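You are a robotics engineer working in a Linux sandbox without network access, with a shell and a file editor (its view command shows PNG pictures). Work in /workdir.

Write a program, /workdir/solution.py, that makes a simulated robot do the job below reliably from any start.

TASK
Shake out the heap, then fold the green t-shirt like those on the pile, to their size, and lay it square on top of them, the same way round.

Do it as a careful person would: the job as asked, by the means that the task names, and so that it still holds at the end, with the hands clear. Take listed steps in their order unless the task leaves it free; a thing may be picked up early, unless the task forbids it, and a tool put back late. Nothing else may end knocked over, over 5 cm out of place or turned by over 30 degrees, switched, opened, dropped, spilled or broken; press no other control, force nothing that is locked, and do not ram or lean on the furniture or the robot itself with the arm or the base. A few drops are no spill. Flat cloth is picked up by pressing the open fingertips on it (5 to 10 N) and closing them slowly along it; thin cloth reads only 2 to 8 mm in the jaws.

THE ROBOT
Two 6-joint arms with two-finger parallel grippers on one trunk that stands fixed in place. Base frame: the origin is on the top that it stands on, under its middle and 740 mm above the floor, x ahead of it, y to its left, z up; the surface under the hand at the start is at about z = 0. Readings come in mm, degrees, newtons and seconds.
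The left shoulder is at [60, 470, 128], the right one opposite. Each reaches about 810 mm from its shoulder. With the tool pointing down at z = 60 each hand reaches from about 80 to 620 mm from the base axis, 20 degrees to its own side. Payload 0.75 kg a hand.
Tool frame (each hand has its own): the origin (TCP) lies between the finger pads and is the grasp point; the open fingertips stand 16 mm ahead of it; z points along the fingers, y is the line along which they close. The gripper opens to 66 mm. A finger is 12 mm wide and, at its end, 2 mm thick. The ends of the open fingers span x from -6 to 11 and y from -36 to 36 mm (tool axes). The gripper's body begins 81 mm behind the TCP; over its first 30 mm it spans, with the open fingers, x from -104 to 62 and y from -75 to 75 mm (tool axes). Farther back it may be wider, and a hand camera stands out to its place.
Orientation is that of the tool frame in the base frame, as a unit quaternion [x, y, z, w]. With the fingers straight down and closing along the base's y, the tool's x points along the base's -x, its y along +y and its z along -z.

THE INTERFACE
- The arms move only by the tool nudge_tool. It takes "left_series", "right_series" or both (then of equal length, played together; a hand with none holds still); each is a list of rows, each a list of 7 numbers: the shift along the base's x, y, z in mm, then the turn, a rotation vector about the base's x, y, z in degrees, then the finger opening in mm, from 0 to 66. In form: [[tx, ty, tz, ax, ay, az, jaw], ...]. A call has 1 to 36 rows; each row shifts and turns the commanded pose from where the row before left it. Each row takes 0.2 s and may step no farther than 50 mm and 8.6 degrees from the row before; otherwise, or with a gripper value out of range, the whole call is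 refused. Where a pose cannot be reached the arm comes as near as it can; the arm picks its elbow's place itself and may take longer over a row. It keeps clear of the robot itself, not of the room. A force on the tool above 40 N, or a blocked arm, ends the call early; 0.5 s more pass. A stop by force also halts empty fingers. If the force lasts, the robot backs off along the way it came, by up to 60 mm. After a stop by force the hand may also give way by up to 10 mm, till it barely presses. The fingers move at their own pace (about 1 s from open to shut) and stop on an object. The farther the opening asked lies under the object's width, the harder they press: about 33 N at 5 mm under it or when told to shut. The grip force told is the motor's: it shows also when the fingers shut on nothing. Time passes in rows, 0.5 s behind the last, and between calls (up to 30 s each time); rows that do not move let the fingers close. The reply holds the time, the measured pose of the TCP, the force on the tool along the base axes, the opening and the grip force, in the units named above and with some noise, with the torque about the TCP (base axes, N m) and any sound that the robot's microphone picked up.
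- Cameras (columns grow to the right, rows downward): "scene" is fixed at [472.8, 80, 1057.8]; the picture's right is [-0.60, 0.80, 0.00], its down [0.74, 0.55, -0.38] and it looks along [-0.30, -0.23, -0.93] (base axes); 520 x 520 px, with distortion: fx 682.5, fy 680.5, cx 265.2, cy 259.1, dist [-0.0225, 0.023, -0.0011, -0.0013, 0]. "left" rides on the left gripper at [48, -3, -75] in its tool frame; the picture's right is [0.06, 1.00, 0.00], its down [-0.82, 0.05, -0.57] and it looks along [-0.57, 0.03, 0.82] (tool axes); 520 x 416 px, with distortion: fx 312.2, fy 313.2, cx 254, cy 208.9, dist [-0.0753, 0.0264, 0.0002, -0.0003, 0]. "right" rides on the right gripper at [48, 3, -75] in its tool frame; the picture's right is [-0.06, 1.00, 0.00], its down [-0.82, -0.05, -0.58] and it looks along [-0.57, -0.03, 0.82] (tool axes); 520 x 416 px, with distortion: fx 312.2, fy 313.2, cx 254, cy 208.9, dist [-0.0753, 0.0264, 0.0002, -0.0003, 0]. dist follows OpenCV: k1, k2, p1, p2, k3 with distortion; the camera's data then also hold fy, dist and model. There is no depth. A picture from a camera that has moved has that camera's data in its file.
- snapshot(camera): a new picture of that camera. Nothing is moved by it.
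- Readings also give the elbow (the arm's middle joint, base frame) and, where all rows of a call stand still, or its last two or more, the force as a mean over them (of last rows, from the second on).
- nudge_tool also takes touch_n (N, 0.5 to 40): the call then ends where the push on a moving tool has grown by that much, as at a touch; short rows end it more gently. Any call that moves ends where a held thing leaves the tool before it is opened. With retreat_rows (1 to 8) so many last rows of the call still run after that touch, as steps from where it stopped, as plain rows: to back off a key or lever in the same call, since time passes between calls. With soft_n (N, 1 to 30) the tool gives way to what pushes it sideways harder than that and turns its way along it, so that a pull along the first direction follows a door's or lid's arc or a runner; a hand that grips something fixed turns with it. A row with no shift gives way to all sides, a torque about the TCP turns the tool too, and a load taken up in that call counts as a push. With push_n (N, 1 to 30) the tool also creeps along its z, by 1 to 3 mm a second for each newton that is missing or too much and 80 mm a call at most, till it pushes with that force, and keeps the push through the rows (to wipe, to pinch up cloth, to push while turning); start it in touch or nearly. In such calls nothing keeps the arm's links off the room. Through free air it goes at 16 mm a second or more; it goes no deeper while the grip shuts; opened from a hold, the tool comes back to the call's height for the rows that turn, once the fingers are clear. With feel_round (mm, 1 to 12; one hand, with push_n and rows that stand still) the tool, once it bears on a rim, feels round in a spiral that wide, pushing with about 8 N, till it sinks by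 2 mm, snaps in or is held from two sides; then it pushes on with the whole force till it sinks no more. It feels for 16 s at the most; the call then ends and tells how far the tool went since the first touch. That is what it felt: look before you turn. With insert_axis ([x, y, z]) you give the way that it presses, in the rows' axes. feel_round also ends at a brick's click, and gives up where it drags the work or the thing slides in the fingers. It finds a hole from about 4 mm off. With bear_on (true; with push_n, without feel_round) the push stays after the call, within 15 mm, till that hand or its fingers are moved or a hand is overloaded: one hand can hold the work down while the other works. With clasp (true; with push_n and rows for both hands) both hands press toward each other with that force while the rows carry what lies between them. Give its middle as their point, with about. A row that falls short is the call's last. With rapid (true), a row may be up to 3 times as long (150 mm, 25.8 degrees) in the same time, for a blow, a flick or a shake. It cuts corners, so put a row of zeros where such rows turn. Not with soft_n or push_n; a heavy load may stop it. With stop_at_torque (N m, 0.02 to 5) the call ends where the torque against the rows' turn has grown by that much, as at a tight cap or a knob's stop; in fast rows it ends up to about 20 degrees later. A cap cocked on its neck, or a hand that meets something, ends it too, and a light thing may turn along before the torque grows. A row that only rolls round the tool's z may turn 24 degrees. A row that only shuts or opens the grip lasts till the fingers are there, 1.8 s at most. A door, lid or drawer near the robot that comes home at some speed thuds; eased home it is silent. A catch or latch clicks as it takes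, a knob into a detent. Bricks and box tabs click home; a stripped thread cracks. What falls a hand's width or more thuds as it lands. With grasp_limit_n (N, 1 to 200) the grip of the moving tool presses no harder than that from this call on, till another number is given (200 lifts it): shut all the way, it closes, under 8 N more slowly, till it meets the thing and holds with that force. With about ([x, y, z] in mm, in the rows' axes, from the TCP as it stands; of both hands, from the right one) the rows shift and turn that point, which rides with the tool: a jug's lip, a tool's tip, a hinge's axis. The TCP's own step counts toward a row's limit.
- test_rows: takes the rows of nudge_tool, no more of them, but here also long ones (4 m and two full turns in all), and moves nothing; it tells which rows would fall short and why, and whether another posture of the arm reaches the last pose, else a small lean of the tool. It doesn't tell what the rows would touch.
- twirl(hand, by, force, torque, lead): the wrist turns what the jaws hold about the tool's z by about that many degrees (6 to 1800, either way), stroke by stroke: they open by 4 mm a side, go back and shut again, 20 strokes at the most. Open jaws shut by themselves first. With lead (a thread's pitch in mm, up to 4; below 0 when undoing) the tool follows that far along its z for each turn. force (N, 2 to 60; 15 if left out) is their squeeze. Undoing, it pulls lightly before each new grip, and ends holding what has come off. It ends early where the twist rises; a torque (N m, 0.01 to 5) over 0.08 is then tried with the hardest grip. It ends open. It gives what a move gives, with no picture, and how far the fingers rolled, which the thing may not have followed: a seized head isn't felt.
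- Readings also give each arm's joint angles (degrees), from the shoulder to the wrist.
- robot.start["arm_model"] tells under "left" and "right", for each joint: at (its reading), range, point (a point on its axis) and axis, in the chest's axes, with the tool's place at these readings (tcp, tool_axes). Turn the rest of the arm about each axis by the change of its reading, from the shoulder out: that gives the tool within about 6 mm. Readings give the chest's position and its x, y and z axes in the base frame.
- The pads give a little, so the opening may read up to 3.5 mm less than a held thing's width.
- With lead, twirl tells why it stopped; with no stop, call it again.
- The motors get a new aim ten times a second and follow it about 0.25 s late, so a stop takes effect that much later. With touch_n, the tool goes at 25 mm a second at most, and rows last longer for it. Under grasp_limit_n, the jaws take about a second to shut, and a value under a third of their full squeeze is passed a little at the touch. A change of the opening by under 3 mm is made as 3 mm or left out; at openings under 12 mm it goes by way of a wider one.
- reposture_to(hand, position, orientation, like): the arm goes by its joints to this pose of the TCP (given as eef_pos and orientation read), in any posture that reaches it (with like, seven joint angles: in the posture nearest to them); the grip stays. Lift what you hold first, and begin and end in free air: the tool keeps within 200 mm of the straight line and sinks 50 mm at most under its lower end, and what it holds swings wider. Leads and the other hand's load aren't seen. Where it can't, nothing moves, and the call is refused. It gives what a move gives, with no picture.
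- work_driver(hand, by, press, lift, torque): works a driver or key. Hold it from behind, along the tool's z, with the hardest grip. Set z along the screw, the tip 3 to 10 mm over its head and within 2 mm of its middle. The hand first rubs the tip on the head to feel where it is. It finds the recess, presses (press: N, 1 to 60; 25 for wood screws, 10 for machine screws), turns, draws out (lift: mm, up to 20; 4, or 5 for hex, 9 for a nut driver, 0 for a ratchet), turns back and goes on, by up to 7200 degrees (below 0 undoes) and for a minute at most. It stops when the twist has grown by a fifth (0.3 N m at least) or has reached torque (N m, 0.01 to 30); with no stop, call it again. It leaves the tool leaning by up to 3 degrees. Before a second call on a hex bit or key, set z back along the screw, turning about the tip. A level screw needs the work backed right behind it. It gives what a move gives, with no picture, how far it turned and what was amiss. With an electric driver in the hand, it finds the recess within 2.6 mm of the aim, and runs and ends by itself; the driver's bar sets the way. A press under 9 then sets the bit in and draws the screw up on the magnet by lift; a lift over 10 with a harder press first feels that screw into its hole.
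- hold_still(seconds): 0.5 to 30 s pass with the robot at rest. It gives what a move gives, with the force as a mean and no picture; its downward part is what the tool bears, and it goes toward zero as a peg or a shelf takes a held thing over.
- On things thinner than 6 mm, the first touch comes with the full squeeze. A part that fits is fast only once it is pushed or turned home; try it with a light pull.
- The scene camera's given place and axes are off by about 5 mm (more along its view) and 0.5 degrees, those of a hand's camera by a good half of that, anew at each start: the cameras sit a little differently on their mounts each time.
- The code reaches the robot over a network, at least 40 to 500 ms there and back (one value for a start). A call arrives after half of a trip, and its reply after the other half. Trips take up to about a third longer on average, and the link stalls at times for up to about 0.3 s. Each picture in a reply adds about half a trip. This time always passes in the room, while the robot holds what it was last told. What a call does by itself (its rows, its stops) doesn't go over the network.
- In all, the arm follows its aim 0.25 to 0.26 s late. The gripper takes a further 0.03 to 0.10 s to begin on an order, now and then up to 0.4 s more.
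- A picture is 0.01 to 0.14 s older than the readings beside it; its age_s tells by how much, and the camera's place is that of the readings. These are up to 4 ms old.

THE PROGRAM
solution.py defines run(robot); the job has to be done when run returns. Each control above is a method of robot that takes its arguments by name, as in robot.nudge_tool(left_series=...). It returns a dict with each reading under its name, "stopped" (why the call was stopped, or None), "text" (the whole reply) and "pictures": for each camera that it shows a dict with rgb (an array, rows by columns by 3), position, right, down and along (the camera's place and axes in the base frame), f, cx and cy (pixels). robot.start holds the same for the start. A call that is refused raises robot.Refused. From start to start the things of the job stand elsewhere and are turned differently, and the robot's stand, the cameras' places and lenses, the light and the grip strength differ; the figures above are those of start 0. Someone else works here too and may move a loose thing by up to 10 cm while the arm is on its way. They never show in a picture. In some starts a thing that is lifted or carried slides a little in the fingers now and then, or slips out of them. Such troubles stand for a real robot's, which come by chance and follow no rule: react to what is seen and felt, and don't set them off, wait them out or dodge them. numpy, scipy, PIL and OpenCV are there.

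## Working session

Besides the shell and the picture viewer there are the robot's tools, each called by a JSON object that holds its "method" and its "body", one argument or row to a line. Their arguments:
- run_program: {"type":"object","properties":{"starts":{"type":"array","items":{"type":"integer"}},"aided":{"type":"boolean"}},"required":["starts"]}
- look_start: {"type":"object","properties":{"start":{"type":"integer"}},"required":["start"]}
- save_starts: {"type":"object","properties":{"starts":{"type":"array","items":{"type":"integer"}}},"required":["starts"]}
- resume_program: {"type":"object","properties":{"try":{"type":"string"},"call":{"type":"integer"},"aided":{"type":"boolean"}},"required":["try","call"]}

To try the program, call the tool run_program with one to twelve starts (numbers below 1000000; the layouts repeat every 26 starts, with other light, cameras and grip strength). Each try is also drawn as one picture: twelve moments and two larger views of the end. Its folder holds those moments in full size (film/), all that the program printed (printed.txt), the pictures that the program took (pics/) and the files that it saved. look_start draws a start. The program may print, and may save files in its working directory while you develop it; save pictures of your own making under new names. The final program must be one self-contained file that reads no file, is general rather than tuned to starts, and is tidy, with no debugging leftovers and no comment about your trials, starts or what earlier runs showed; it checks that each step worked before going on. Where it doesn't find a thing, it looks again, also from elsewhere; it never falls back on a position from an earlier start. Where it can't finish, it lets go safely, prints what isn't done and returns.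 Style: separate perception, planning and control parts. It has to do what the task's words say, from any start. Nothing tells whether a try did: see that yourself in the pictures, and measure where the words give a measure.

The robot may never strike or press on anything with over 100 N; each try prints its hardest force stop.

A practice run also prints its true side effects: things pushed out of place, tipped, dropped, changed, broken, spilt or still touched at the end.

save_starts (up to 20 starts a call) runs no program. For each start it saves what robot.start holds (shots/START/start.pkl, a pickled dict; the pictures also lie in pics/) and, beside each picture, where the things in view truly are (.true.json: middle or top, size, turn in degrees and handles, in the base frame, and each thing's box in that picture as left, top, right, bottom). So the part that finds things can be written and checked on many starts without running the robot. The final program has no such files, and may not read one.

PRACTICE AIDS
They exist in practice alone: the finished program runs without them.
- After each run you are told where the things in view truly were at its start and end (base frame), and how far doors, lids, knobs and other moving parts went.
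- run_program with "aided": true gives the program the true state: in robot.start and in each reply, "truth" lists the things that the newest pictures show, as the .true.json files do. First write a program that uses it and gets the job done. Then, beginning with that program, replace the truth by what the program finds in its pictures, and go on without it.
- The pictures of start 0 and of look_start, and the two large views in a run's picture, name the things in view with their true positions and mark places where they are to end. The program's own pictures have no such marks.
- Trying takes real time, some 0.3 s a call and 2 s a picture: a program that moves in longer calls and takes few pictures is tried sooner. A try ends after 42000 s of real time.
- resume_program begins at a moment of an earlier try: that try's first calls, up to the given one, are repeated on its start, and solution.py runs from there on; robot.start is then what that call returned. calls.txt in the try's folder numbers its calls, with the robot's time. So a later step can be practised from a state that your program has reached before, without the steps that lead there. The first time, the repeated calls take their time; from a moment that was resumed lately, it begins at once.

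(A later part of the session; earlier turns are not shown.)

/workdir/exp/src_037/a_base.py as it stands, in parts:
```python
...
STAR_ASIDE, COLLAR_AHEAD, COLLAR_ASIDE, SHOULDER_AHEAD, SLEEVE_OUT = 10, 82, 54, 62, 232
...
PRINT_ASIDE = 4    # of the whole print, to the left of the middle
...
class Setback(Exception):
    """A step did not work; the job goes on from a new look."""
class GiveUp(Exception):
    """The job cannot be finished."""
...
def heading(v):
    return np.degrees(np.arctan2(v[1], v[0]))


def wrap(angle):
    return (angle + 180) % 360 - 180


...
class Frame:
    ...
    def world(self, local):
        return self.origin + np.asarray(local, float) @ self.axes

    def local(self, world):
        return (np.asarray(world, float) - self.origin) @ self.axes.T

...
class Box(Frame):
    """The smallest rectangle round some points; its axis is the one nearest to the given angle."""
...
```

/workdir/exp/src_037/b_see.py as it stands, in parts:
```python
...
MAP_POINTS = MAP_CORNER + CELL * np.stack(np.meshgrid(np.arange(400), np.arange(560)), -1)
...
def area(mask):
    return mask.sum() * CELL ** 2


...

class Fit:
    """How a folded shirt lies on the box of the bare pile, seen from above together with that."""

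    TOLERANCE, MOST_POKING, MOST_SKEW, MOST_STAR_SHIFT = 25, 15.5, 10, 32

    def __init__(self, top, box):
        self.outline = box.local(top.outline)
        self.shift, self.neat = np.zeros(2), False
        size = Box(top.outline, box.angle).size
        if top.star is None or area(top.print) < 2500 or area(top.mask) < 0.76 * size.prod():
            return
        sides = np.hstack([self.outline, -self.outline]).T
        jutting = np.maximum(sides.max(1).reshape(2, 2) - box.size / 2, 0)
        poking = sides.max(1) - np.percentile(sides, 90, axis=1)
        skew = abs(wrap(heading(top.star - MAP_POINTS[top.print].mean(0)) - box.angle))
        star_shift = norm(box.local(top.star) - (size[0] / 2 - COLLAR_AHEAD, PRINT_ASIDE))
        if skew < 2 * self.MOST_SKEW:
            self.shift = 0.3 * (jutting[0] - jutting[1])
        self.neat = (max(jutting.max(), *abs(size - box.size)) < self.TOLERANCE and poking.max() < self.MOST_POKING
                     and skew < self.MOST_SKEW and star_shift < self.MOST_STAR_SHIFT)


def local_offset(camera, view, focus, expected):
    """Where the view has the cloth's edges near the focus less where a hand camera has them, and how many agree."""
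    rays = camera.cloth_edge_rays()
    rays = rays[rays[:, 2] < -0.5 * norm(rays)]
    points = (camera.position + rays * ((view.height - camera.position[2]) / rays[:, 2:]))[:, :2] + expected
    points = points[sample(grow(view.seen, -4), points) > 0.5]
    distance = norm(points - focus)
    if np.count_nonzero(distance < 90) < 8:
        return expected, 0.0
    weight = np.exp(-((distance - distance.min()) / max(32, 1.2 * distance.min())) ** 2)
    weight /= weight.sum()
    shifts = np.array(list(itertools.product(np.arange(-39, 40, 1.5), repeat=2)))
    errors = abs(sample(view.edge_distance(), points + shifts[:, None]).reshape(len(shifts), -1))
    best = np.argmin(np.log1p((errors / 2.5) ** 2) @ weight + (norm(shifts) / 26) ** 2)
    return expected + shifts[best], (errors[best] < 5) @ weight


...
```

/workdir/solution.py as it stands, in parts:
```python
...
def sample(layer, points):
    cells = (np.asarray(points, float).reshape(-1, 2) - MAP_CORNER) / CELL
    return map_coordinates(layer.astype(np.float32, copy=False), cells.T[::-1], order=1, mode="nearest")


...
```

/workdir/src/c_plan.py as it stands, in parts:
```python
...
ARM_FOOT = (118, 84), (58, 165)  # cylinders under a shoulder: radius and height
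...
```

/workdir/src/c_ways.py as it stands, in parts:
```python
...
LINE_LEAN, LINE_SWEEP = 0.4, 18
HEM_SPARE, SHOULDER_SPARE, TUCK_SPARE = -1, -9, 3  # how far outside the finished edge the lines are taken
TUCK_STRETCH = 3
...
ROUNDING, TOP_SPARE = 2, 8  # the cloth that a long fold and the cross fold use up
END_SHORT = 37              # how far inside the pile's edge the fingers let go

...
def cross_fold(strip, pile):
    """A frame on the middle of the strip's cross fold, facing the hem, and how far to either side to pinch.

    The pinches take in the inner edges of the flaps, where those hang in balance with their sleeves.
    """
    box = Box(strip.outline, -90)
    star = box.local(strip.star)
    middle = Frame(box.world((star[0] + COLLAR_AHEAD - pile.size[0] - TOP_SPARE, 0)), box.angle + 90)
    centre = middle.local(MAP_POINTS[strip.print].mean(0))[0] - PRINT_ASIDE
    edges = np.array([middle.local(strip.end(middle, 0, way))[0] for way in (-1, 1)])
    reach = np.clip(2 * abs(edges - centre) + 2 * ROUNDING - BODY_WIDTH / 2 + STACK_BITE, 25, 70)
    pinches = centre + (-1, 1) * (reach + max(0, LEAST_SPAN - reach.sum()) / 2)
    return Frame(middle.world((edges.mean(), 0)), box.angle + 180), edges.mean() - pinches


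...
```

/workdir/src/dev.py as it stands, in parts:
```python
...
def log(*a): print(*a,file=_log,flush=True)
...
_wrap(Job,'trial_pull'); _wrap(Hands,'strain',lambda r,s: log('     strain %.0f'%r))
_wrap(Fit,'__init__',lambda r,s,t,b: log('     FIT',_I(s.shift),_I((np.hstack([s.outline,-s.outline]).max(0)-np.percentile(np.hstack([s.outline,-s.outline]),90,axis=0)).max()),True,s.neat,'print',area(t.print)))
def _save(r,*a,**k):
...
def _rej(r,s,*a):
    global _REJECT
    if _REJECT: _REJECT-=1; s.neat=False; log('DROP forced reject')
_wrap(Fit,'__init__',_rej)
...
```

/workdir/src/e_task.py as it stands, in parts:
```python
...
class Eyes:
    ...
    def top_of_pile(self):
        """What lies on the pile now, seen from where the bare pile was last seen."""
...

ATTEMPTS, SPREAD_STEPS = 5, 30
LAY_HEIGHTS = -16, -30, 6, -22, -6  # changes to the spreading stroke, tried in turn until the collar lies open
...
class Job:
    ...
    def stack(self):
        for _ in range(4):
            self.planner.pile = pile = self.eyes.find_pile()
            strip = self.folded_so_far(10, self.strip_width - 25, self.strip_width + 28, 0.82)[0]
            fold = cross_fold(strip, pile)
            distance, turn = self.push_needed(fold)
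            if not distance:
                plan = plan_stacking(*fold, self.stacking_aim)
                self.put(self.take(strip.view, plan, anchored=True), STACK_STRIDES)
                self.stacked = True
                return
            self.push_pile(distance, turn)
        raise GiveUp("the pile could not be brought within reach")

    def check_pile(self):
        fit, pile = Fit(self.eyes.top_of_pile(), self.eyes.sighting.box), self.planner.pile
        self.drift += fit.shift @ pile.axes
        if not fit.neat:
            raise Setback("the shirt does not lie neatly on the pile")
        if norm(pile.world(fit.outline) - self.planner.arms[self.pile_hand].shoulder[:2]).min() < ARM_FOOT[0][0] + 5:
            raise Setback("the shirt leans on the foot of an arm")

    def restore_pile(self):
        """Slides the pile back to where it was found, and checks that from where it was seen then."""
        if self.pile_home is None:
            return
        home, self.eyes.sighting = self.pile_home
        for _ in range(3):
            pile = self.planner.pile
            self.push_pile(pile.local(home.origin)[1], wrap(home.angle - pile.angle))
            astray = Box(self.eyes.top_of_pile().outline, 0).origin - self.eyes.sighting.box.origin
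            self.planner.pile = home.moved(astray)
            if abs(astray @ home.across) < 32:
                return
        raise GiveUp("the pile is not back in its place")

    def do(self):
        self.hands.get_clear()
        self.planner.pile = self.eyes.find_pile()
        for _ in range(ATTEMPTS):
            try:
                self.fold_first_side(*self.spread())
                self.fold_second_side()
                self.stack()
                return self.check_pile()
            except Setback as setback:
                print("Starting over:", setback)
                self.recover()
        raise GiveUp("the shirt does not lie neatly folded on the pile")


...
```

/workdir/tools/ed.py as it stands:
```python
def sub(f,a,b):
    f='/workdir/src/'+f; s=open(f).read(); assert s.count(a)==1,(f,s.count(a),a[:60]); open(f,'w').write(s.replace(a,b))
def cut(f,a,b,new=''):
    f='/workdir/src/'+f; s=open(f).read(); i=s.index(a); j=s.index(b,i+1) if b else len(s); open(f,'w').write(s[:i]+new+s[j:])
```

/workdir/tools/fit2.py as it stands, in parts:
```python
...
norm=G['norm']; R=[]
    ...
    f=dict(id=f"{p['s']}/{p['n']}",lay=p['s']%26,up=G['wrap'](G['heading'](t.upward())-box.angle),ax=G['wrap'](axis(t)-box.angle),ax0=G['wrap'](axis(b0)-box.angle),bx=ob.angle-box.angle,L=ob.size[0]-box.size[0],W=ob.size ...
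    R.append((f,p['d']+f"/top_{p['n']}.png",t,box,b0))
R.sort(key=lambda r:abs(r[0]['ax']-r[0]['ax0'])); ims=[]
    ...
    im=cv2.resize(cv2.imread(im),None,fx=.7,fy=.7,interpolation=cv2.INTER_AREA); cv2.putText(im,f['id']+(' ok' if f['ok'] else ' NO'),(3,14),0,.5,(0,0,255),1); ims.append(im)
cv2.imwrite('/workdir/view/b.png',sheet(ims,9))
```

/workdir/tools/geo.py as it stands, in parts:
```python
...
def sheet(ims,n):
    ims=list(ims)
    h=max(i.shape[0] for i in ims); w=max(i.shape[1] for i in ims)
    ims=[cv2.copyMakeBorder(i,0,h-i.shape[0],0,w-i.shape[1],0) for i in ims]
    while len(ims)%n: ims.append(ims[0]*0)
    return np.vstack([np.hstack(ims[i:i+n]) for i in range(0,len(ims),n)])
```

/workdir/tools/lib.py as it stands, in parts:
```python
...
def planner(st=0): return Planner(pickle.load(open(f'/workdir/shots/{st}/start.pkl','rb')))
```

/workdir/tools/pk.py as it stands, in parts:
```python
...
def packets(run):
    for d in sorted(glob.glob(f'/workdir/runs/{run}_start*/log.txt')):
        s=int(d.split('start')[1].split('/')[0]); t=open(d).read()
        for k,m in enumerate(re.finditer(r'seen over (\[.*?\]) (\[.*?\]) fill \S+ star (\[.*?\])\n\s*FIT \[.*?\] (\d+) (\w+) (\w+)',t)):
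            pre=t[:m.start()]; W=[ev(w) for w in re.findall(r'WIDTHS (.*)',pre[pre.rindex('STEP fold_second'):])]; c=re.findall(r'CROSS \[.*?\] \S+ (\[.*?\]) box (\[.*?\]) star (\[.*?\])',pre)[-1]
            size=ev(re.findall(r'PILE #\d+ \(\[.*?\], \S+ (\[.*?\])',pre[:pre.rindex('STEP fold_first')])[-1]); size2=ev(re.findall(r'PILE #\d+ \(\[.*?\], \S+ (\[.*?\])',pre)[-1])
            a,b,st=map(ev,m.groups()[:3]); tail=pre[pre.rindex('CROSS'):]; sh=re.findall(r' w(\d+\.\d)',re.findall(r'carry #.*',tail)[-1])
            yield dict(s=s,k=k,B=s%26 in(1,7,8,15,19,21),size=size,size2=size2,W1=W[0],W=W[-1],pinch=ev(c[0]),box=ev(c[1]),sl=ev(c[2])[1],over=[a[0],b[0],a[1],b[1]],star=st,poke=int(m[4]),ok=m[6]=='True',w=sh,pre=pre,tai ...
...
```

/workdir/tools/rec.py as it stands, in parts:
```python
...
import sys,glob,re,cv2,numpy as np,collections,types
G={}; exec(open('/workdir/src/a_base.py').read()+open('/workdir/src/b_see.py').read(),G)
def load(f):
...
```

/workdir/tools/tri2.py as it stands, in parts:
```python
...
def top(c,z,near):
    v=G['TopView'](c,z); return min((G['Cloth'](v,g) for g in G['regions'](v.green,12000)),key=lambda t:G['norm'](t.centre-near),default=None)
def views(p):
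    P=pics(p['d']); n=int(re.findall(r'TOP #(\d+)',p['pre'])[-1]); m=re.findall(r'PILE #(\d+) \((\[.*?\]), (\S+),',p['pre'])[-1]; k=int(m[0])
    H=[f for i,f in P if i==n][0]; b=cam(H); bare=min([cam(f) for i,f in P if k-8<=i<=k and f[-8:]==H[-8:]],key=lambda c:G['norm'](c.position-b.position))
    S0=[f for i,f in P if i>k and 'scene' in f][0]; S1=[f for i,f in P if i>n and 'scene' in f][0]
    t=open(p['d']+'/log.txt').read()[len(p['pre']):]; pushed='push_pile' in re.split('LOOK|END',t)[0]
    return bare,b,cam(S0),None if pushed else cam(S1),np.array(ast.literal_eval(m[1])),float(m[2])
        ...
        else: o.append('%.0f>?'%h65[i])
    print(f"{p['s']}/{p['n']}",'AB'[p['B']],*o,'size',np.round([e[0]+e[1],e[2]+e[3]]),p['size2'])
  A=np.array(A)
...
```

```bash
cd /workdir/tools; export OMP_NUM_THREADS=1; cat > _e.py <<'E'
from ed import *
sub('c_ways.py','TUCK_SPARE = -1, -9, 3 ','TUCK_SPARE = -1, -8, 3 ')
sub('c_ways.py','END_SHORT = 37 ','END_SHORT = 35 ')
sub('e_task.py','self.strip_width + 28, 0.82)','self.strip_width + 28, 0.77)')
E
python3 _e.py; cat > rough.py <<'E'
"""rough.py runs: shading roughness of packets; montage sorted"""
import sys,re,ast,cv2,pickle,numpy as np
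from rec import G
from pk import packets
from tri2 import views,top
from geo import sheet
grow=G['grow']; R=[]
def rough(t,box):
    light=np.log(t.view.rgb[...,1].astype(np.float32)+5)
    plain=grow(t.mask&t.view.green,-6)
    blur=lambda s:cv2.GaussianBlur(light*plain,(0,0),s)/np.maximum(cv2.GaussianBlur(plain.astype(np.float32),(0,0),s),1e-3)
    body=plain&grow(t.mask,-16)&((G['MAP_POINTS']-t.star)@box.along<10)
    return 1000*(blur(1)-blur(4))[body].std()
for p in [p for r in sys.argv[1:] for p in packets(r)]:
    h0,h1,s0,s1,c,a=views(p); b0=top(h0,38,c); box=G['Box'](b0.outline,a); t=top(h1,65,c)
    R.append((rough(t,box),rough(b0,box),G['area'](t.print)/G['area'](b0.print),f"{p['s']}/{p['n']}",p['s']%26,bool(G['Fit'](t,box).neat),p['d']+f"/top_{p['n']}.png"))
R.sort(); ims=[]
for r,r0,pr,i,l,ok,im in R:
    if not ok: continue
    im=cv2.resize(cv2.imread(im),None,fx=.66,fy=.66,interpolation=cv2.INTER_AREA); cv2.putText(im,f'{i} L{l} {r:.0f} {r0:.0f} {pr:.2f}',(3,12),0,.4,(0,0,255),1); ims.append(im)
cv2.imwrite('/workdir/view/b.png',sheet(ims,10)); print([round(r[0]) for r in R])
E
python3 rough.py 035 036 037 038 039
```

```text
[14, 14, 14, 14, 14, 14, 15, 15, 15, 16, 16, 16, 16, 17, 17, 17, 17, 17, 17, 18, 18, 18, 18, 18, 18, 19, 19, 19, 19, 19, 19, 20, 21, 21, 21, 21, 22, 22, 22, 23, 23, 23, 23, 23, 23, 24, 25, 25, 26, 26, 27, 29, 30, 30, 31, 32, 33, 33, 35, 35, 38, 38, 42, 44, 44, 47, 55, 65, 67]
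```

View /workdir/view/b.png

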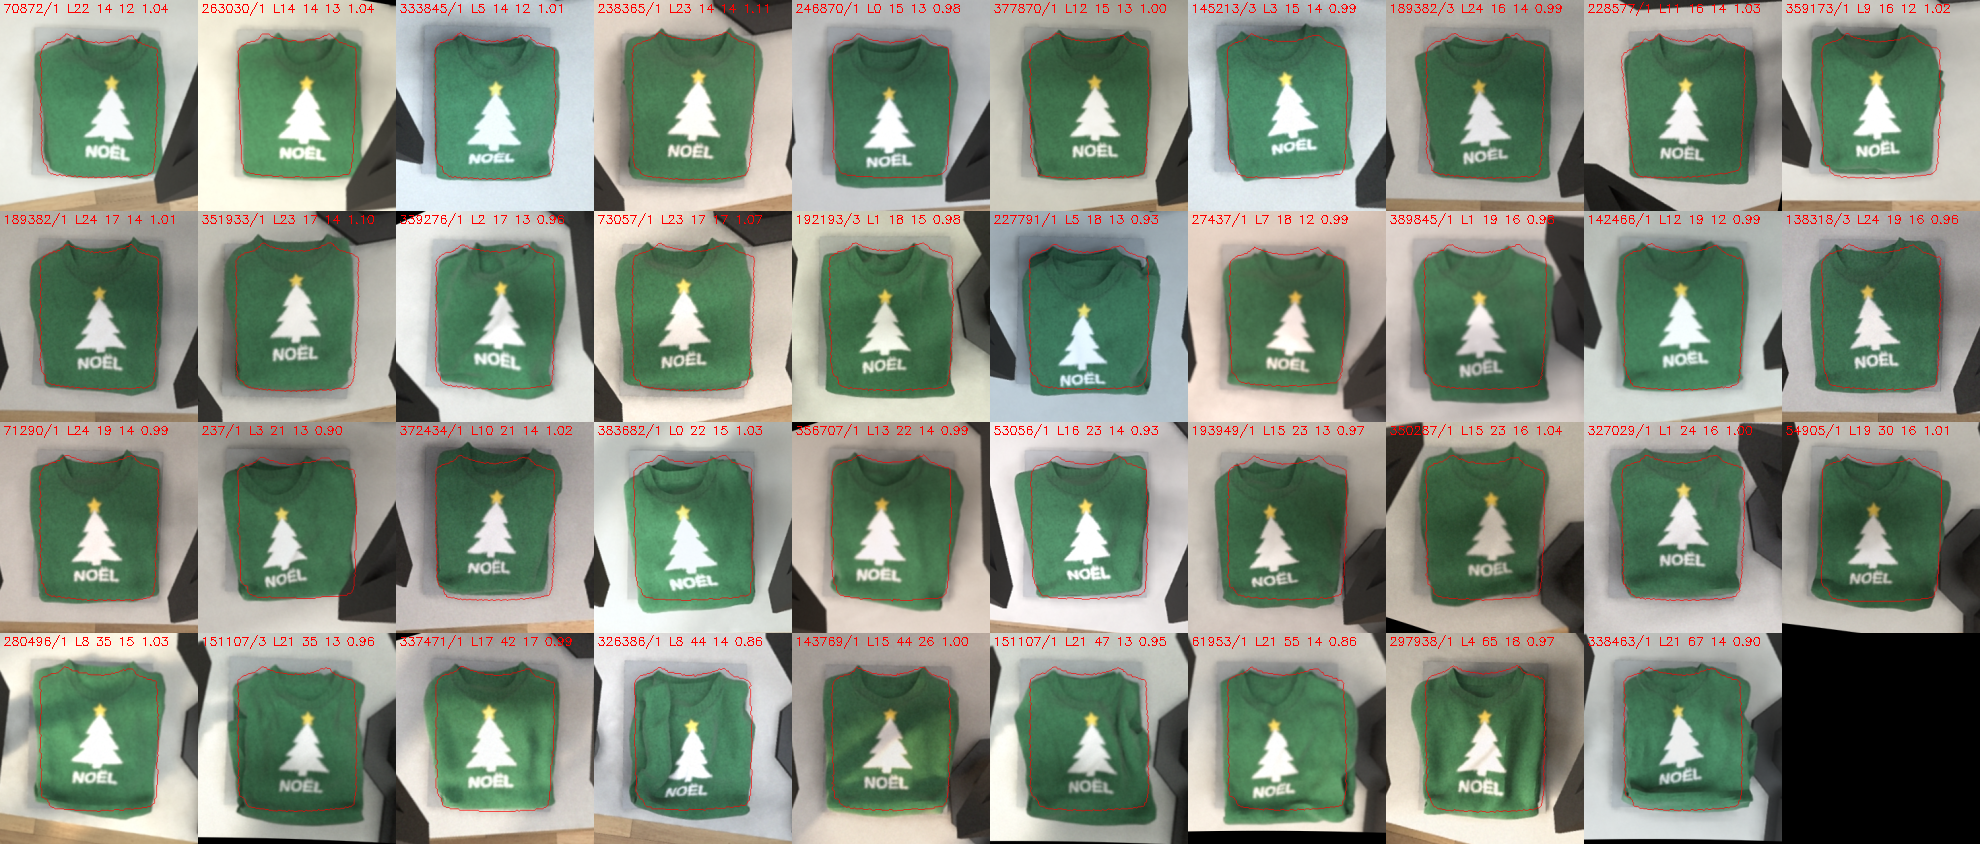

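```bash
cd /workdir/tools; export OMP_NUM_THREADS=1; cat > _e.py <<'E'
from ed import *
cut('b_see.py','class Fit:','def local_offset','''class Fit:
    """How a folded shirt lies on the pile, from two pictures taken from one place: with it, and of the bare pile.

    Its flaw is the worst of its measures, as a share of what is allowed for that. Pleats hide some of the print.
    """

    TOLERANCE, MOST_POKING, MOST_SKEW, MOST_STAR_SHIFT, MOST_PLEATED = 25, 15.5, 10, 32, 0.13

    def __init__(self, top, box, bare):
        self.outline = box.local(top.outline)
        self.shift, self.flaw = np.zeros(2), np.inf
        size = Box(top.outline, box.angle).size
        if top.star is None or area(top.print) < 2500 or area(top.mask) < 0.76 * size.prod():
            return
        sides = np.hstack([self.outline, -self.outline]).T
        jutting = np.maximum(sides.max(1).reshape(2, 2) - box.size / 2, 0)
        poking = sides.max(1) - np.percentile(sides, 90, axis=1)
        skew = abs(wrap(heading(top.star - MAP_POINTS[top.print].mean(0)) - box.angle))
        star_shift = norm(box.local(top.star) - (size[0] / 2 - COLLAR_AHEAD, PRINT_ASIDE))
        pleated = 1 - area(top.print) / area(bare.print)
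        if skew < 2 * self.MOST_SKEW:
            self.shift = 0.3 * (jutting[0] - jutting[1])
        self.flaw = max(max(jutting.max(), *abs(size - box.size)) / self.TOLERANCE, poking.max() / self.MOST_POKING,
                        skew / self.MOST_SKEW, star_shift / self.MOST_STAR_SHIFT, pleated / self.MOST_PLEATED)


''')
cut('e_task.py','    def check_pile(self):','    def restore_pile','''    def check_pile(self, spare_attempts):
        """Has the shirt folded anew unless it lies neatly; when attempts run short, a nearly neat one is left."""
        sighting, pile = self.eyes.sighting, self.planner.pile
        fit = Fit(self.eyes.top_of_pile(), sighting.box, sighting.top)
        self.drift += fit.shift @ pile.axes
        if fit.flaw > (1 if spare_attempts > 2 else NEARLY_NEAT):
            raise Setback("the shirt does not lie neatly on the pile")
        if norm(pile.world(fit.outline) - self.planner.arms[self.pile_hand].shoulder[:2]).min() < ARM_FOOT[0][0] + 5:
            raise Setback("the shirt leans on the foot of an arm")
        if fit.flaw > 1:
            raise GiveUp("the shirt lies folded on the pile, but not quite within the measures")

''')
sub('e_task.py','''        for _ in range(ATTEMPTS):
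            try:''','''        for spare_attempts in reversed(range(ATTEMPTS)):
            try:''')
sub('e_task.py','return self.check_pile()','return self.check_pile(spare_attempts)')
sub('e_task.py','ATTEMPTS, SPREAD_STEPS = 5, 30','ATTEMPTS, SPREAD_STEPS, NEARLY_NEAT = 8, 30, 1.3')
sub('dev.py',"lambda r,s,t,b: log('     FIT'","lambda r,s,t,b,_: log('     FIT'")
sub('dev.py',"True,s.neat,'print'","True,s.flaw<=1,'print'")
sub('dev.py',"s.neat=False","s.flaw=9")
E
python3 _e.py; sed -i "s/bool(G\['Fit'\](t,box).neat)/bool(G['Fit'](t,box,b0).flaw<=1)/" fit2.py rough.py; grep -n "check_pile\|Fit" fake.py | cut -c1-200; python3 make.py; (python3 fake.py 0 2>&1 | tail -4 | cut -c1-200) & (python3 fake.py 21 2>&1 | tail -4 | cut -c1-200); wait; python3 fit2.py 039; cat make.py
```

```text
[]
0 t 180 cpu 22 slack -12 gap 32 pushed ['FAKE slack left -12.0 [409. 397.  10. -84.  -0.  11.]', 'FAKE slack left -12.0 [423. 137.  10. -90.   0. -11.]']
21 t 136 cpu 25 slack -4 gap 22 plan_stacking []
377870/1 12 up 1 ax 0 ax0 -0 bx 2 L 4 W 12 fill 87 foot 227 True
303704/1 24 up 1 ax -1 ax0 -1 bx 2 L 11 W 34 fill 82 foot 246 False
350287/1 15 up 3 ax 0 ax0 -1 bx 4 L 17 W 15 fill 83 foot 147 True
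351933/1 23 up 3 ax 0 ax0 -1 bx 0 L 8 W 7 fill 89 foot 140 True
359173/1 9 up 1 ax 1 ax0 -0 bx 5 L 3 W 18 fill 84 foot 201 True
389845/1 1 up 3 ax 1 ax0 -1 bx 3 L 13 W 22 fill 86 foot 128 True
338463/1 21 up 9 ax 4 ax0 1 bx 1 L 3 W 24 fill 87 foot 124 True
326386/1 8 up 3 ax -2 ax0 1 bx -3 L 5 W 7 fill 89 foot 181 False
337471/1 17 up 3 ax 3 ax0 -1 bx 2 L -7 W 19 fill 88 foot 159 True
372434/1 10 up -3 ax -6 ax0 -0 bx -5 L 6 W 7 fill 86 foot 218 True
"""make.py final | make.py [start='python statements' ...] : builds solution.py (with logging unless final)"""
import sys,pickle,glob
src=''.join(open(f).read() for f in sorted(glob.glob('/workdir/src/?_*.py')))
if sys.argv[1:]!=['final']:
    K={}; R=None
    if sys.argv[1:2]==['resume']: R=sys.argv[2]; del sys.argv[1:]
    H=None
    if sys.argv[1:2]==['hash']: H=sys.argv[2:]; del sys.argv[1:]
    for a in sys.argv[1:]:
        s,v=a.split('=',1); p=pickle.load(open(f'/workdir/shots/{s}/start.pkl','rb'))['pictures']
        K[round(float(p['left']['f']*7+p['scene']['f']+3*p['scene']['position'][0]),1)]=v
    assert len(K)==len(sys.argv)-1
    src+=''.join(open(f).read() for f in glob.glob('/workdir/src/exp.py'))+open('/workdir/src/dev.py').read()+f'_KEYS={K!r}; _RESUME={R!r}; _HASH={H!r}\n'; print([int(a.split('=')[0]) for a in sys.argv[1:]])
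open('/workdir/solution.py','w').write(src)
```

```bash
cd /workdir/tools; grep -n "chdir\|top_of_pile\|check" fake.py | cut -c1-220; grep -h -A6 "STEP check" /tmp/fake*/log.txt log.txt 2>/dev/null | cut -c1-120 | head -8; python3 make.py final; cd ..; python3 -c "import solution"; awk 'length>120' solution.py; python3 -m pyflakes solution.py 2>&1 | head; wc -l solution.py; cp -r src exp/src_040; python3 -c "
import random; random.seed(4001)
L=random.sample(range(26),26); S=[26*random.randrange(15400,19000)+l for l in L]; print(S[:12],L[:12]); print(S[12:24],L[12:24])"
```

```text
84:        os.makedirs('/tmp/fk/'+st,exist_ok=True); os.chdir('/tmp/fk/'+st)
python3.13: No module named pyflakes
1764 solution.py
[485095, 423249, 493926, 489605, 433556, 400753, 437444, 437365, 402097, 484104, 407798, 441036] [13, 21, 4, 25, 6, 15, 20, 19, 7, 10, 14, 24]
[402782, 438885, 422892, 491791, 462874, 464221, 451265, 483444, 459911, 425346, 492971, 469448] [16, 5, 2, 1, 22, 17, 9, 0, 23, 12, 11, 18]
```

```bash
cd /workdir/tools; tail -8 /tmp/fk/21/log.txt | cut -c1-150; sed -n 80,110p fake.py | cut -c1-200
```

```text
carry #83 t123.0 w25 | l [-9,-179,89] c[-9,-179,89,-94,-48,45] F[1,0,1] w5.0 | r [15,-301,89] c[15,-301,89,116,48,45] F[-1,0,0] w5.0
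carry #84 t123.9 w25 | l [-29,-183,76] c[-29,-183,76,-94,-48,45] F[1,0,1] w5.0 | r [-5,-305,76] c[-5,-305,76,116,48,34] F[-1,0,0] w5.0
let_go #86 t126.1 w25 | l [-41,-171,149] c[-41,-171,149,-94,-60,45] F[1,0,1] w17.0 | r [-13,-322,149] c[-13,-322,149,131,60,43] F[-1,0,0] w17.0
STEP check_pile
TOP #88 pile None
     seen over [-7, 0] [-8, -11] fill 0.96 star [29, 6]
     FIT [0, 0] 6 True True print 3700.0
END #90 pile None
        p['rgb']=im; cv2.imwrite(camera+'.png',im[...,::-1])
        return {'pictures':{camera:p}}
if __name__=='__main__':
    for st in sys.argv[1:]:
        os.makedirs('/tmp/fk/'+st,exist_ok=True); os.chdir('/tmp/fk/'+st)
        G={'__name__':'__main__'}; exec(compile(open('/workdir/solution.py').read(),'/workdir/solution.py','exec'),G)
        t=time.time()
        try: r=Fake(int(st),G)
        except KeyError as e: print(st,'no truth',e); continue
        G['run'](r)
        print(st,'t %.0f cpu %.0f slack %.0f gap %.0f'%(r.l['clock'],time.time()-t,r.worst,r.gap),r.op[0] if hasattr(r,'op') else '',[l.strip()[:90] for l in open('log.txt') if 'SETBACK' in l or 'FAKE
```

{"method": "run_program", "body": {
  "starts": [485095,423249,493926,489605,433556,400753,437444,437365,402097,484104,407798,441036]
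}}

```text
start 485095: the program ran to its end; ended at 313 s after 135 calls; force stops 0; side effects: none; picture: runs/040_start485095/film.png
truly, at the start (base frame, mm): green t-shirt middle [239.0, -59.0, 32.0], its own corners (two of the hem, then the upper outer ends) [[317.0, -67.0, 1.0], [245.0, -63.0, 1.0], [206.0, 47.0, 1.0], [280.0, -143.0, 1.0]], the middle of its top edge [160.0, -23.0, 5.0], 21% lying open; folded green t-shirt middle [306.0, 324.0, 39.0], turned 108.0 degrees; folded green t-shirt middle [297.0, 311.0, 18.0], turned 106.0 degrees; pile board middle [303.0, 318.0, 4.0], turned 107.0 degrees
truly, at the end (base frame, mm): green t-shirt middle [322.0, 341.0, 69.0], its own corners (two of the hem, then the upper outer ends) [[260.0, 273.0, 57.0], [249.0, 361.0, 61.0], [272.0, 297.0, 67.0], [278.0, 364.0, 85.0]], the middle of its top edge [211.0, 305.0, 51.0], 25% lying open; folded green t-shirt middle [305.0, 334.0, 39.0], turned 107.0 degrees; folded green t-shirt middle [296.0, 321.0, 18.0], turned 104.0 degrees; pile board middle [302.0, 328.0, 4.0], turned 106.0 degrees

start 423249: the program ran to its end; ended at 206 s after 101 calls; force stops 0; side effects: none; picture: runs/040_start423249/film.png
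truly, at the start (base frame, mm): green t-shirt middle [171.0, 190.0, 32.0], its own corners (two of the hem, then the upper outer ends) [[93.0, 178.0, 1.0], [164.0, 193.0, 1.0], [230.0, 97.0, 1.0], [109.0, 262.0, 1.0]], the middle of its top edge [257.0, 176.0, 5.0], 20% lying open; advent wreath leaflet middle [301.0, -812.0, 93.0], turned -87.0 degrees; folded green t-shirt middle [53.0, -236.0, 39.0], turned -81.0 degrees
truly, at the end (base frame, mm): green t-shirt middle [31.0, -234.0, 63.0], its own corners (two of the hem, then the upper outer ends) [[94.0, -164.0, 54.0], [80.0, -311.0, 54.0], [92.0, -203.0, 56.0], [85.0, -254.0, 71.0]], the middle of its top edge [157.0, -219.0, 51.0], 30% lying open; folded green t-shirt middle [53.0, -237.0, 39.0], turned -81.0 degrees; folded green t-shirt middle [64.0, -228.0, 18.0], turned -84.0 degrees; pile board middle [57.0, -231.0, 4.0], turned -83.0 degrees; advent wreath leaflet middle [301.0, -812.0, 93.0], turned -87.0 degrees

start 493926: the program ran to its end; ended at 255 s after 131 calls; force stops 0; side effects: none; picture: runs/040_start493926/film.png
truly, at the start (base frame, mm): green t-shirt middle [176.0, -69.0, 32.0], its own corners (two of the hem, then the upper outer ends) [[249.0, -99.0, 1.0], [181.0, -75.0, 1.0], [175.0, 42.0, 1.0], [192.0, -162.0, 1.0]], the middle of its top edge [111.0, -11.0, 5.0], 20% lying open; folded green t-shirt middle [312.0, 275.0, 39.0], turned 109.0 degrees; folded green t-shirt middle [303.0, 267.0, 18.0], turned 106.0 degrees; pile board middle [308.0, 269.0, 4.0], turned 107.0 degrees
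truly, at the end (base frame, mm): green t-shirt middle [330.0, 295.0, 66.0], its own corners (two of the hem, then the upper outer ends) [[258.0, 235.0, 55.0], [250.0, 351.0, 56.0], [290.0, 281.0, 60.0], [281.0, 305.0, 64.0]], the middle of its top edge [226.0, 252.0, 59.0], 28% lying open; folded green t-shirt middle [311.0, 281.0, 39.0], turned 110.0 degrees; folded green t-shirt middle [302.0, 274.0, 18.0], turned 107.0 degrees; pile board middle [307.0, 275.0, 4.0], turned 109.0 degrees

start 489605: the program ran to its end; ended at 315 s after 137 calls; force stops 0; side effects: none; picture: runs/040_start489605/film.png
truly, at the start (base frame, mm): green t-shirt middle [190.0, -146.0, 32.0], its own corners (two of the hem, then the upper outer ends) [[266.0, -122.0, 1.0], [198.0, -148.0, 1.0], [119.0, -62.0, 1.0], [262.0, -207.0, 1.0]], the middle of its top edge [103.0, -144.0, 5.0], 21% lying open; folded green t-shirt middle [372.0, 315.0, 39.0], turned 95.0 degrees; folded green t-shirt middle [360.0, 308.0, 18.0], turned 92.0 degrees; pile board middle [367.0, 310.0, 4.0], turned 94.0 degrees
truly, at the end (base frame, mm): green t-shirt middle [382.0, 318.0, 67.0], its own corners (two of the hem, then the upper outer ends) [[302.0, 265.0, 58.0], [299.0, 348.0, 54.0], [376.0, 277.0, 69.0], [348.0, 342.0, 72.0]], the middle of its top edge [271.0, 326.0, 51.0], 24% lying open; folded green t-shirt middle [375.0, 308.0, 39.0], turned 92.0 degrees; folded green t-shirt middle [365.0, 305.0, 18.0], turned 89.0 degrees; pile board middle [369.0, 304.0, 4.0], turned 91.0 degrees

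start 433556: the program ran to its end; ended at 651 s after 317 calls; force stops 0; side effects: none; picture: runs/040_start433556/film.png
truly, at the start (base frame, mm): green t-shirt middle [230.0, -170.0, 32.0], its own corners (two of the hem, then the upper outer ends) [[309.0, -176.0, 1.0], [237.0, -175.0, 1.0], [195.0, -66.0, 1.0], [274.0, -254.0, 1.0]], the middle of its top edge [150.0, -136.0, 5.0], 21% lying open; folded green t-shirt middle [288.0, 268.0, 39.0], turned 112.0 degrees; folded green t-shirt middle [280.0, 257.0, 18.0], turned 109.0 degrees; pile board middle [285.0, 261.0, 4.0], turned 110.0 degrees
truly, at the end (base frame, mm): green t-shirt middle [298.0, 287.0, 66.0], its own corners (two of the hem, then the upper outer ends) [[275.0, 191.0, 55.0], [221.0, 315.0, 68.0], [259.0, 266.0, 51.0], [243.0, 256.0, 72.0]], the middle of its top edge [189.0, 231.0, 52.0], 30% lying open; folded green t-shirt middle [288.0, 275.0, 39.0], turned 114.0 degrees; folded green t-shirt middle [280.0, 266.0, 18.0], turned 111.0 degrees; pile board middle [283.0, 271.0, 4.0], turned 111.0 degrees
Starting over: the shirt does not lie neatly on the pile

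start 400753: the program ran to its end; ended at 232 s after 114 calls; force stops 0; side effects: none; picture: runs/040_start400753/film.png
truly, at the start (base frame, mm): green t-shirt middle [270.0, 158.0, 32.0], its own corners (two of the hem, then the upper outer ends) [[203.0, 116.0, 1.0], [263.0, 158.0, 1.0], [362.0, 96.0, 1.0], [185.0, 198.0, 1.0]], the middle of its top edge [354.0, 180.0, 5.0], 21% lying open; folded green t-shirt middle [167.0, -267.0, 39.0], turned -94.0 degrees; folded green t-shirt middle [177.0, -269.0, 18.0], turned -97.0 degrees; pile board middle [173.0, -263.0, 4.0], turned -95.0 degrees; advent wreath leaflet middle [448.0, -786.0, 93.0], turned -84.0 degrees
truly, at the end (base frame, mm): green t-shirt middle [155.0, -249.0, 65.0], its own corners (two of the hem, then the upper outer ends) [[221.0, -186.0, 55.0], [220.0, -279.0, 55.0], [202.0, -232.0, 61.0], [232.0, -276.0, 69.0]], the middle of its top edge [281.0, -253.0, 51.0], 29% lying open; folded green t-shirt middle [167.0, -267.0, 39.0], turned -94.0 degrees; folded green t-shirt middle [177.0, -269.0, 18.0], turned -97.0 degrees; pile board middle [173.0, -263.0, 4.0], turned -95.0 degrees; advent wreath leaflet middle [448.0, -786.0, 93.0], turned -84.0 degrees

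start 437444: the program ran to its end; ended at 297 s after 137 calls; force stops 0; side effects: none; picture: runs/040_start437444/film.png
truly, at the start (base frame, mm): green t-shirt middle [199.0, -159.0, 32.0], its own corners (two of the hem, then the upper outer ends) [[278.0, -156.0, 1.0], [206.0, -163.0, 1.0], [152.0, -60.0, 1.0], [252.0, -237.0, 1.0]], the middle of its top edge [116.0, -135.0, 5.0], 21% lying open; folded green t-shirt middle [341.0, 348.0, 39.0], turned 108.0 degrees; folded green t-shirt middle [331.0, 335.0, 18.0], turned 105.0 degrees; pile board middle [337.0, 342.0, 4.0], turned 107.0 degrees
truly, at the end (base frame, mm): green t-shirt middle [353.0, 348.0, 69.0], its own corners (two of the hem, then the upper outer ends) [[298.0, 278.0, 56.0], [272.0, 374.0, 59.0], [310.0, 323.0, 59.0], [295.0, 343.0, 80.0]], the middle of its top edge [250.0, 310.0, 51.0], 27% lying open; folded green t-shirt middle [339.0, 351.0, 39.0], turned 104.0 degrees; folded green t-shirt middle [328.0, 345.0, 18.0], turned 103.0 degrees; pile board middle [334.0, 352.0, 4.0], turned 105.0 degrees

start 437365: the program ran to its end; ended at 816 s after 384 calls; force stops 0; side effects: none; picture: runs/040_start437365/film.png
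truly, at the start (base frame, mm): green t-shirt middle [187.0, 160.0, 32.0], its own corners (two of the hem, then the upper outer ends) [[113.0, 132.0, 1.0], [179.0, 162.0, 1.0], [264.0, 81.0, 1.0], [111.0, 217.0, 1.0]], the middle of its top edge [274.0, 164.0, 5.0], 21% lying open; folded green t-shirt middle [133.0, -251.0, 39.0], turned -91.0 degrees; folded green t-shirt middle [143.0, -254.0, 18.0], turned -94.0 degrees; pile board middle [138.0, -247.0, 4.0], turned -93.0 degrees; advent wreath leaflet middle [419.0, -776.0, 93.0], turned -83.0 degrees
truly, at the end (base frame, mm): green t-shirt middle [134.0, -243.0, 68.0], its own corners (two of the hem, then the upper outer ends) [[183.0, -200.0, 59.0], [192.0, -315.0, 51.0], [185.0, -227.0, 55.0], [208.0, -277.0, 65.0]], the middle of its top edge [232.0, -221.0, 51.0], 27% lying open; folded green t-shirt middle [132.0, -252.0, 39.0], turned -91.0 degrees; folded green t-shirt middle [143.0, -254.0, 18.0], turned -94.0 degrees; pile board middle [138.0, -247.0, 4.0], turned -93.0 degrees; advent wreath leaflet middle [419.0, -776.0, 93.0], turned -83.0 degrees
Starting over: the shirt does not lie neatly on the pile
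Starting over: the fingers caught a layer too many
Starting over: stopped in row 17 (left hand): the held thing left the tool; the commanded pose is now the measured one

start 402097: the program ran to its end; ended at 249 s after 126 calls; force stops 0; side effects: none; picture: runs/040_start402097/film.png
truly, at the start (base frame, mm): green t-shirt middle [193.0, 193.0, 32.0], its own corners (two of the hem, then the upper outer ends) [[126.0, 152.0, 1.0], [186.0, 193.0, 1.0], [284.0, 130.0, 1.0], [109.0, 235.0, 1.0]], the middle of its top edge [278.0, 213.0, 5.0], 20% lying open; folded green t-shirt middle [202.0, -261.0, 39.0], turned -96.0 degrees; folded green t-shirt middle [212.0, -261.0, 18.0], turned -98.0 degrees; pile board middle [208.0, -257.0, 4.0], turned -97.0 degrees
truly, at the end (base frame, mm): green t-shirt middle [188.0, -256.0, 66.0], its own corners (two of the hem, then the upper outer ends) [[274.0, -213.0, 51.0], [222.0, -342.0, 61.0], [232.0, -244.0, 66.0], [256.0, -284.0, 69.0]], the middle of its top edge [308.0, -270.0, 51.0], 29% lying open; folded green t-shirt middle [202.0, -261.0, 39.0], turned -96.0 degrees; folded green t-shirt middle [212.0, -261.0, 18.0], turned -98.0 degrees; pile board middle [208.0, -257.0, 4.0], turned -97.0 degrees; advent wreath leaflet middle [470.0, -788.0, 93.0], turned -83.0 degrees

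start 484104: the program ran to its end; ended at 858 s after 421 calls; force stops 0; side effects: none; picture: runs/040_start484104/film.png
truly, at the start (base frame, mm): green t-shirt middle [233.0, -76.0, 32.0], its own corners (two of the hem, then the upper outer ends) [[312.0, -89.0, 1.0], [239.0, -81.0, 1.0], [207.0, 31.0, 1.0], [270.0, -164.0, 1.0]], the middle of its top edge [157.0, -36.0, 5.0], 20% lying open; folded green t-shirt middle [346.0, 314.0, 39.0], turned 88.0 degrees; folded green t-shirt middle [334.0, 309.0, 18.0], turned 85.0 degrees; pile board middle [341.0, 309.0, 4.0], turned 87.0 degrees
truly, at the end (base frame, mm): green t-shirt middle [349.0, 294.0, 65.0], its own corners (two of the hem, then the upper outer ends) [[254.0, 263.0, 61.0], [292.0, 390.0, 58.0], [285.0, 276.0, 62.0], [294.0, 334.0, 64.0]], the middle of its top edge [240.0, 318.0, 51.0], 28% lying open; folded green t-shirt middle [346.0, 307.0, 39.0], turned 86.0 degrees; folded green t-shirt middle [336.0, 304.0, 18.0], turned 83.0 degrees; pile board middle [341.0, 303.0, 4.0], turned 84.0 degrees
Starting over: the shirt does not lie neatly on the pile
Starting over: the shirt does not lie neatly on the pile

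start 407798: the program ran to its end; ended at 545 s after 264 calls; force stops 0; side effects: none; picture: runs/040_start407798/film.png
truly, at the start (base frame, mm): green t-shirt middle [297.0, -177.0, 32.0], its own corners (two of the hem, then the upper outer ends) [[372.0, -205.0, 1.0], [302.0, -183.0, 1.0], [292.0, -67.0, 1.0], [316.0, -269.0, 1.0]], the middle of its top edge [230.0, -122.0, 5.0], 21% lying open; folded green t-shirt middle [329.0, 338.0, 39.0], turned 113.0 degrees; folded green t-shirt middle [322.0, 331.0, 18.0], turned 111.0 degrees; pile board middle [326.0, 332.0, 4.0], turned 112.0 degrees
truly, at the end (base frame, mm): green t-shirt middle [338.0, 346.0, 66.0], its own corners (two of the hem, then the upper outer ends) [[291.0, 263.0, 59.0], [268.0, 389.0, 53.0], [297.0, 333.0, 54.0], [279.0, 353.0, 61.0]], the middle of its top edge [223.0, 294.0, 51.0], 30% lying open; pile board middle [323.0, 340.0, 4.0], turned 110.0 degrees
Starting over: the shirt does not lie neatly on the pile

start 441036: the program ran to its end; ended at 229 s after 111 calls; force stops 0; side effects: none; picture: runs/040_start441036/film.png
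truly, at the start (base frame, mm): green t-shirt middle [128.0, -160.0, 32.0], its own corners (two of the hem, then the upper outer ends) [[206.0, -174.0, 1.0], [133.0, -165.0, 1.0], [102.0, -53.0, 1.0], [164.0, -247.0, 1.0]], the middle of its top edge [51.0, -119.0, 5.0], 21% lying open; folded green t-shirt middle [363.0, 242.0, 39.0], turned 82.0 degrees; folded green t-shirt middle [353.0, 241.0, 18.0], turned 80.0 degrees; pile board middle [357.0, 238.0, 4.0], turned 81.0 degrees
truly, at the end (base frame, mm): green t-shirt middle [382.0, 230.0, 66.0], its own corners (two of the hem, then the upper outer ends) [[310.0, 185.0, 56.0], [318.0, 282.0, 57.0], [347.0, 215.0, 65.0], [309.0, 249.0, 63.0]], the middle of its top edge [276.0, 234.0, 51.0], 27% lying open; folded green t-shirt middle [365.0, 230.0, 39.0], turned 87.0 degrees; folded green t-shirt middle [354.0, 227.0, 18.0], turned 84.0 degrees; pile board middle [357.0, 238.0, 4.0], turned 81.0 degrees
```

```bash
cd /workdir; cp solution.py exp/final_040.py; ls runs/040_start485095 runs/040_start485095/film; ls runs/040_start485095/pics | grep png | tail -14 | tr '\n' ' '; tail -22 runs/040_start485095/calls.txt | cut -c1-90; python3 -c "
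import cv2; print(cv2.imread('runs/040_start485095/film.png').shape)"
```

```text
runs/040_start485095:
calls.txt
film
film.png
pics
printed.txt
solution.py

runs/040_start485095/film:
00_0s.png
01_23s.png
02_35s.png
03_59s.png
04_82s.png
05_103s.png
06_131s.png
07_161s.png
08_185s.png
09_217s.png
10_262s.png
11_313s.png
085_left.png 088_left.png 090_scene.png 091_scene.png 103_left.png 106_left.png 108_right.png 111_right.png 113_scene.png 114_scene.png 117_left.png 118_right.png 154_left.png 163_left.png 114 265.5 s nudge_tool
115 266.7 s nudge_tool
116 268.0 s nudge_tool
117 269.2 s nudge_tool
118 270.5 s nudge_tool
119 271.8 s nudge_tool
120 273.2 s nudge_tool
121 274.9 s nudge_tool
122 276.3 s nudge_tool
123 277.7 s nudge_tool
124 279.7 s nudge_tool
125 285.2 s nudge_tool
126 285.7 s snapshot
127 291.9 s nudge_tool
128 293.6 s nudge_tool
129 295.7 s nudge_tool
130 297.1 s nudge_tool
131 301.0 s nudge_tool
132 302.9 s nudge_tool
133 306.6 s nudge_tool
134 307.1 s snapshot
135 313.0 s nudge_tool
(1000, 1280, 3)
```

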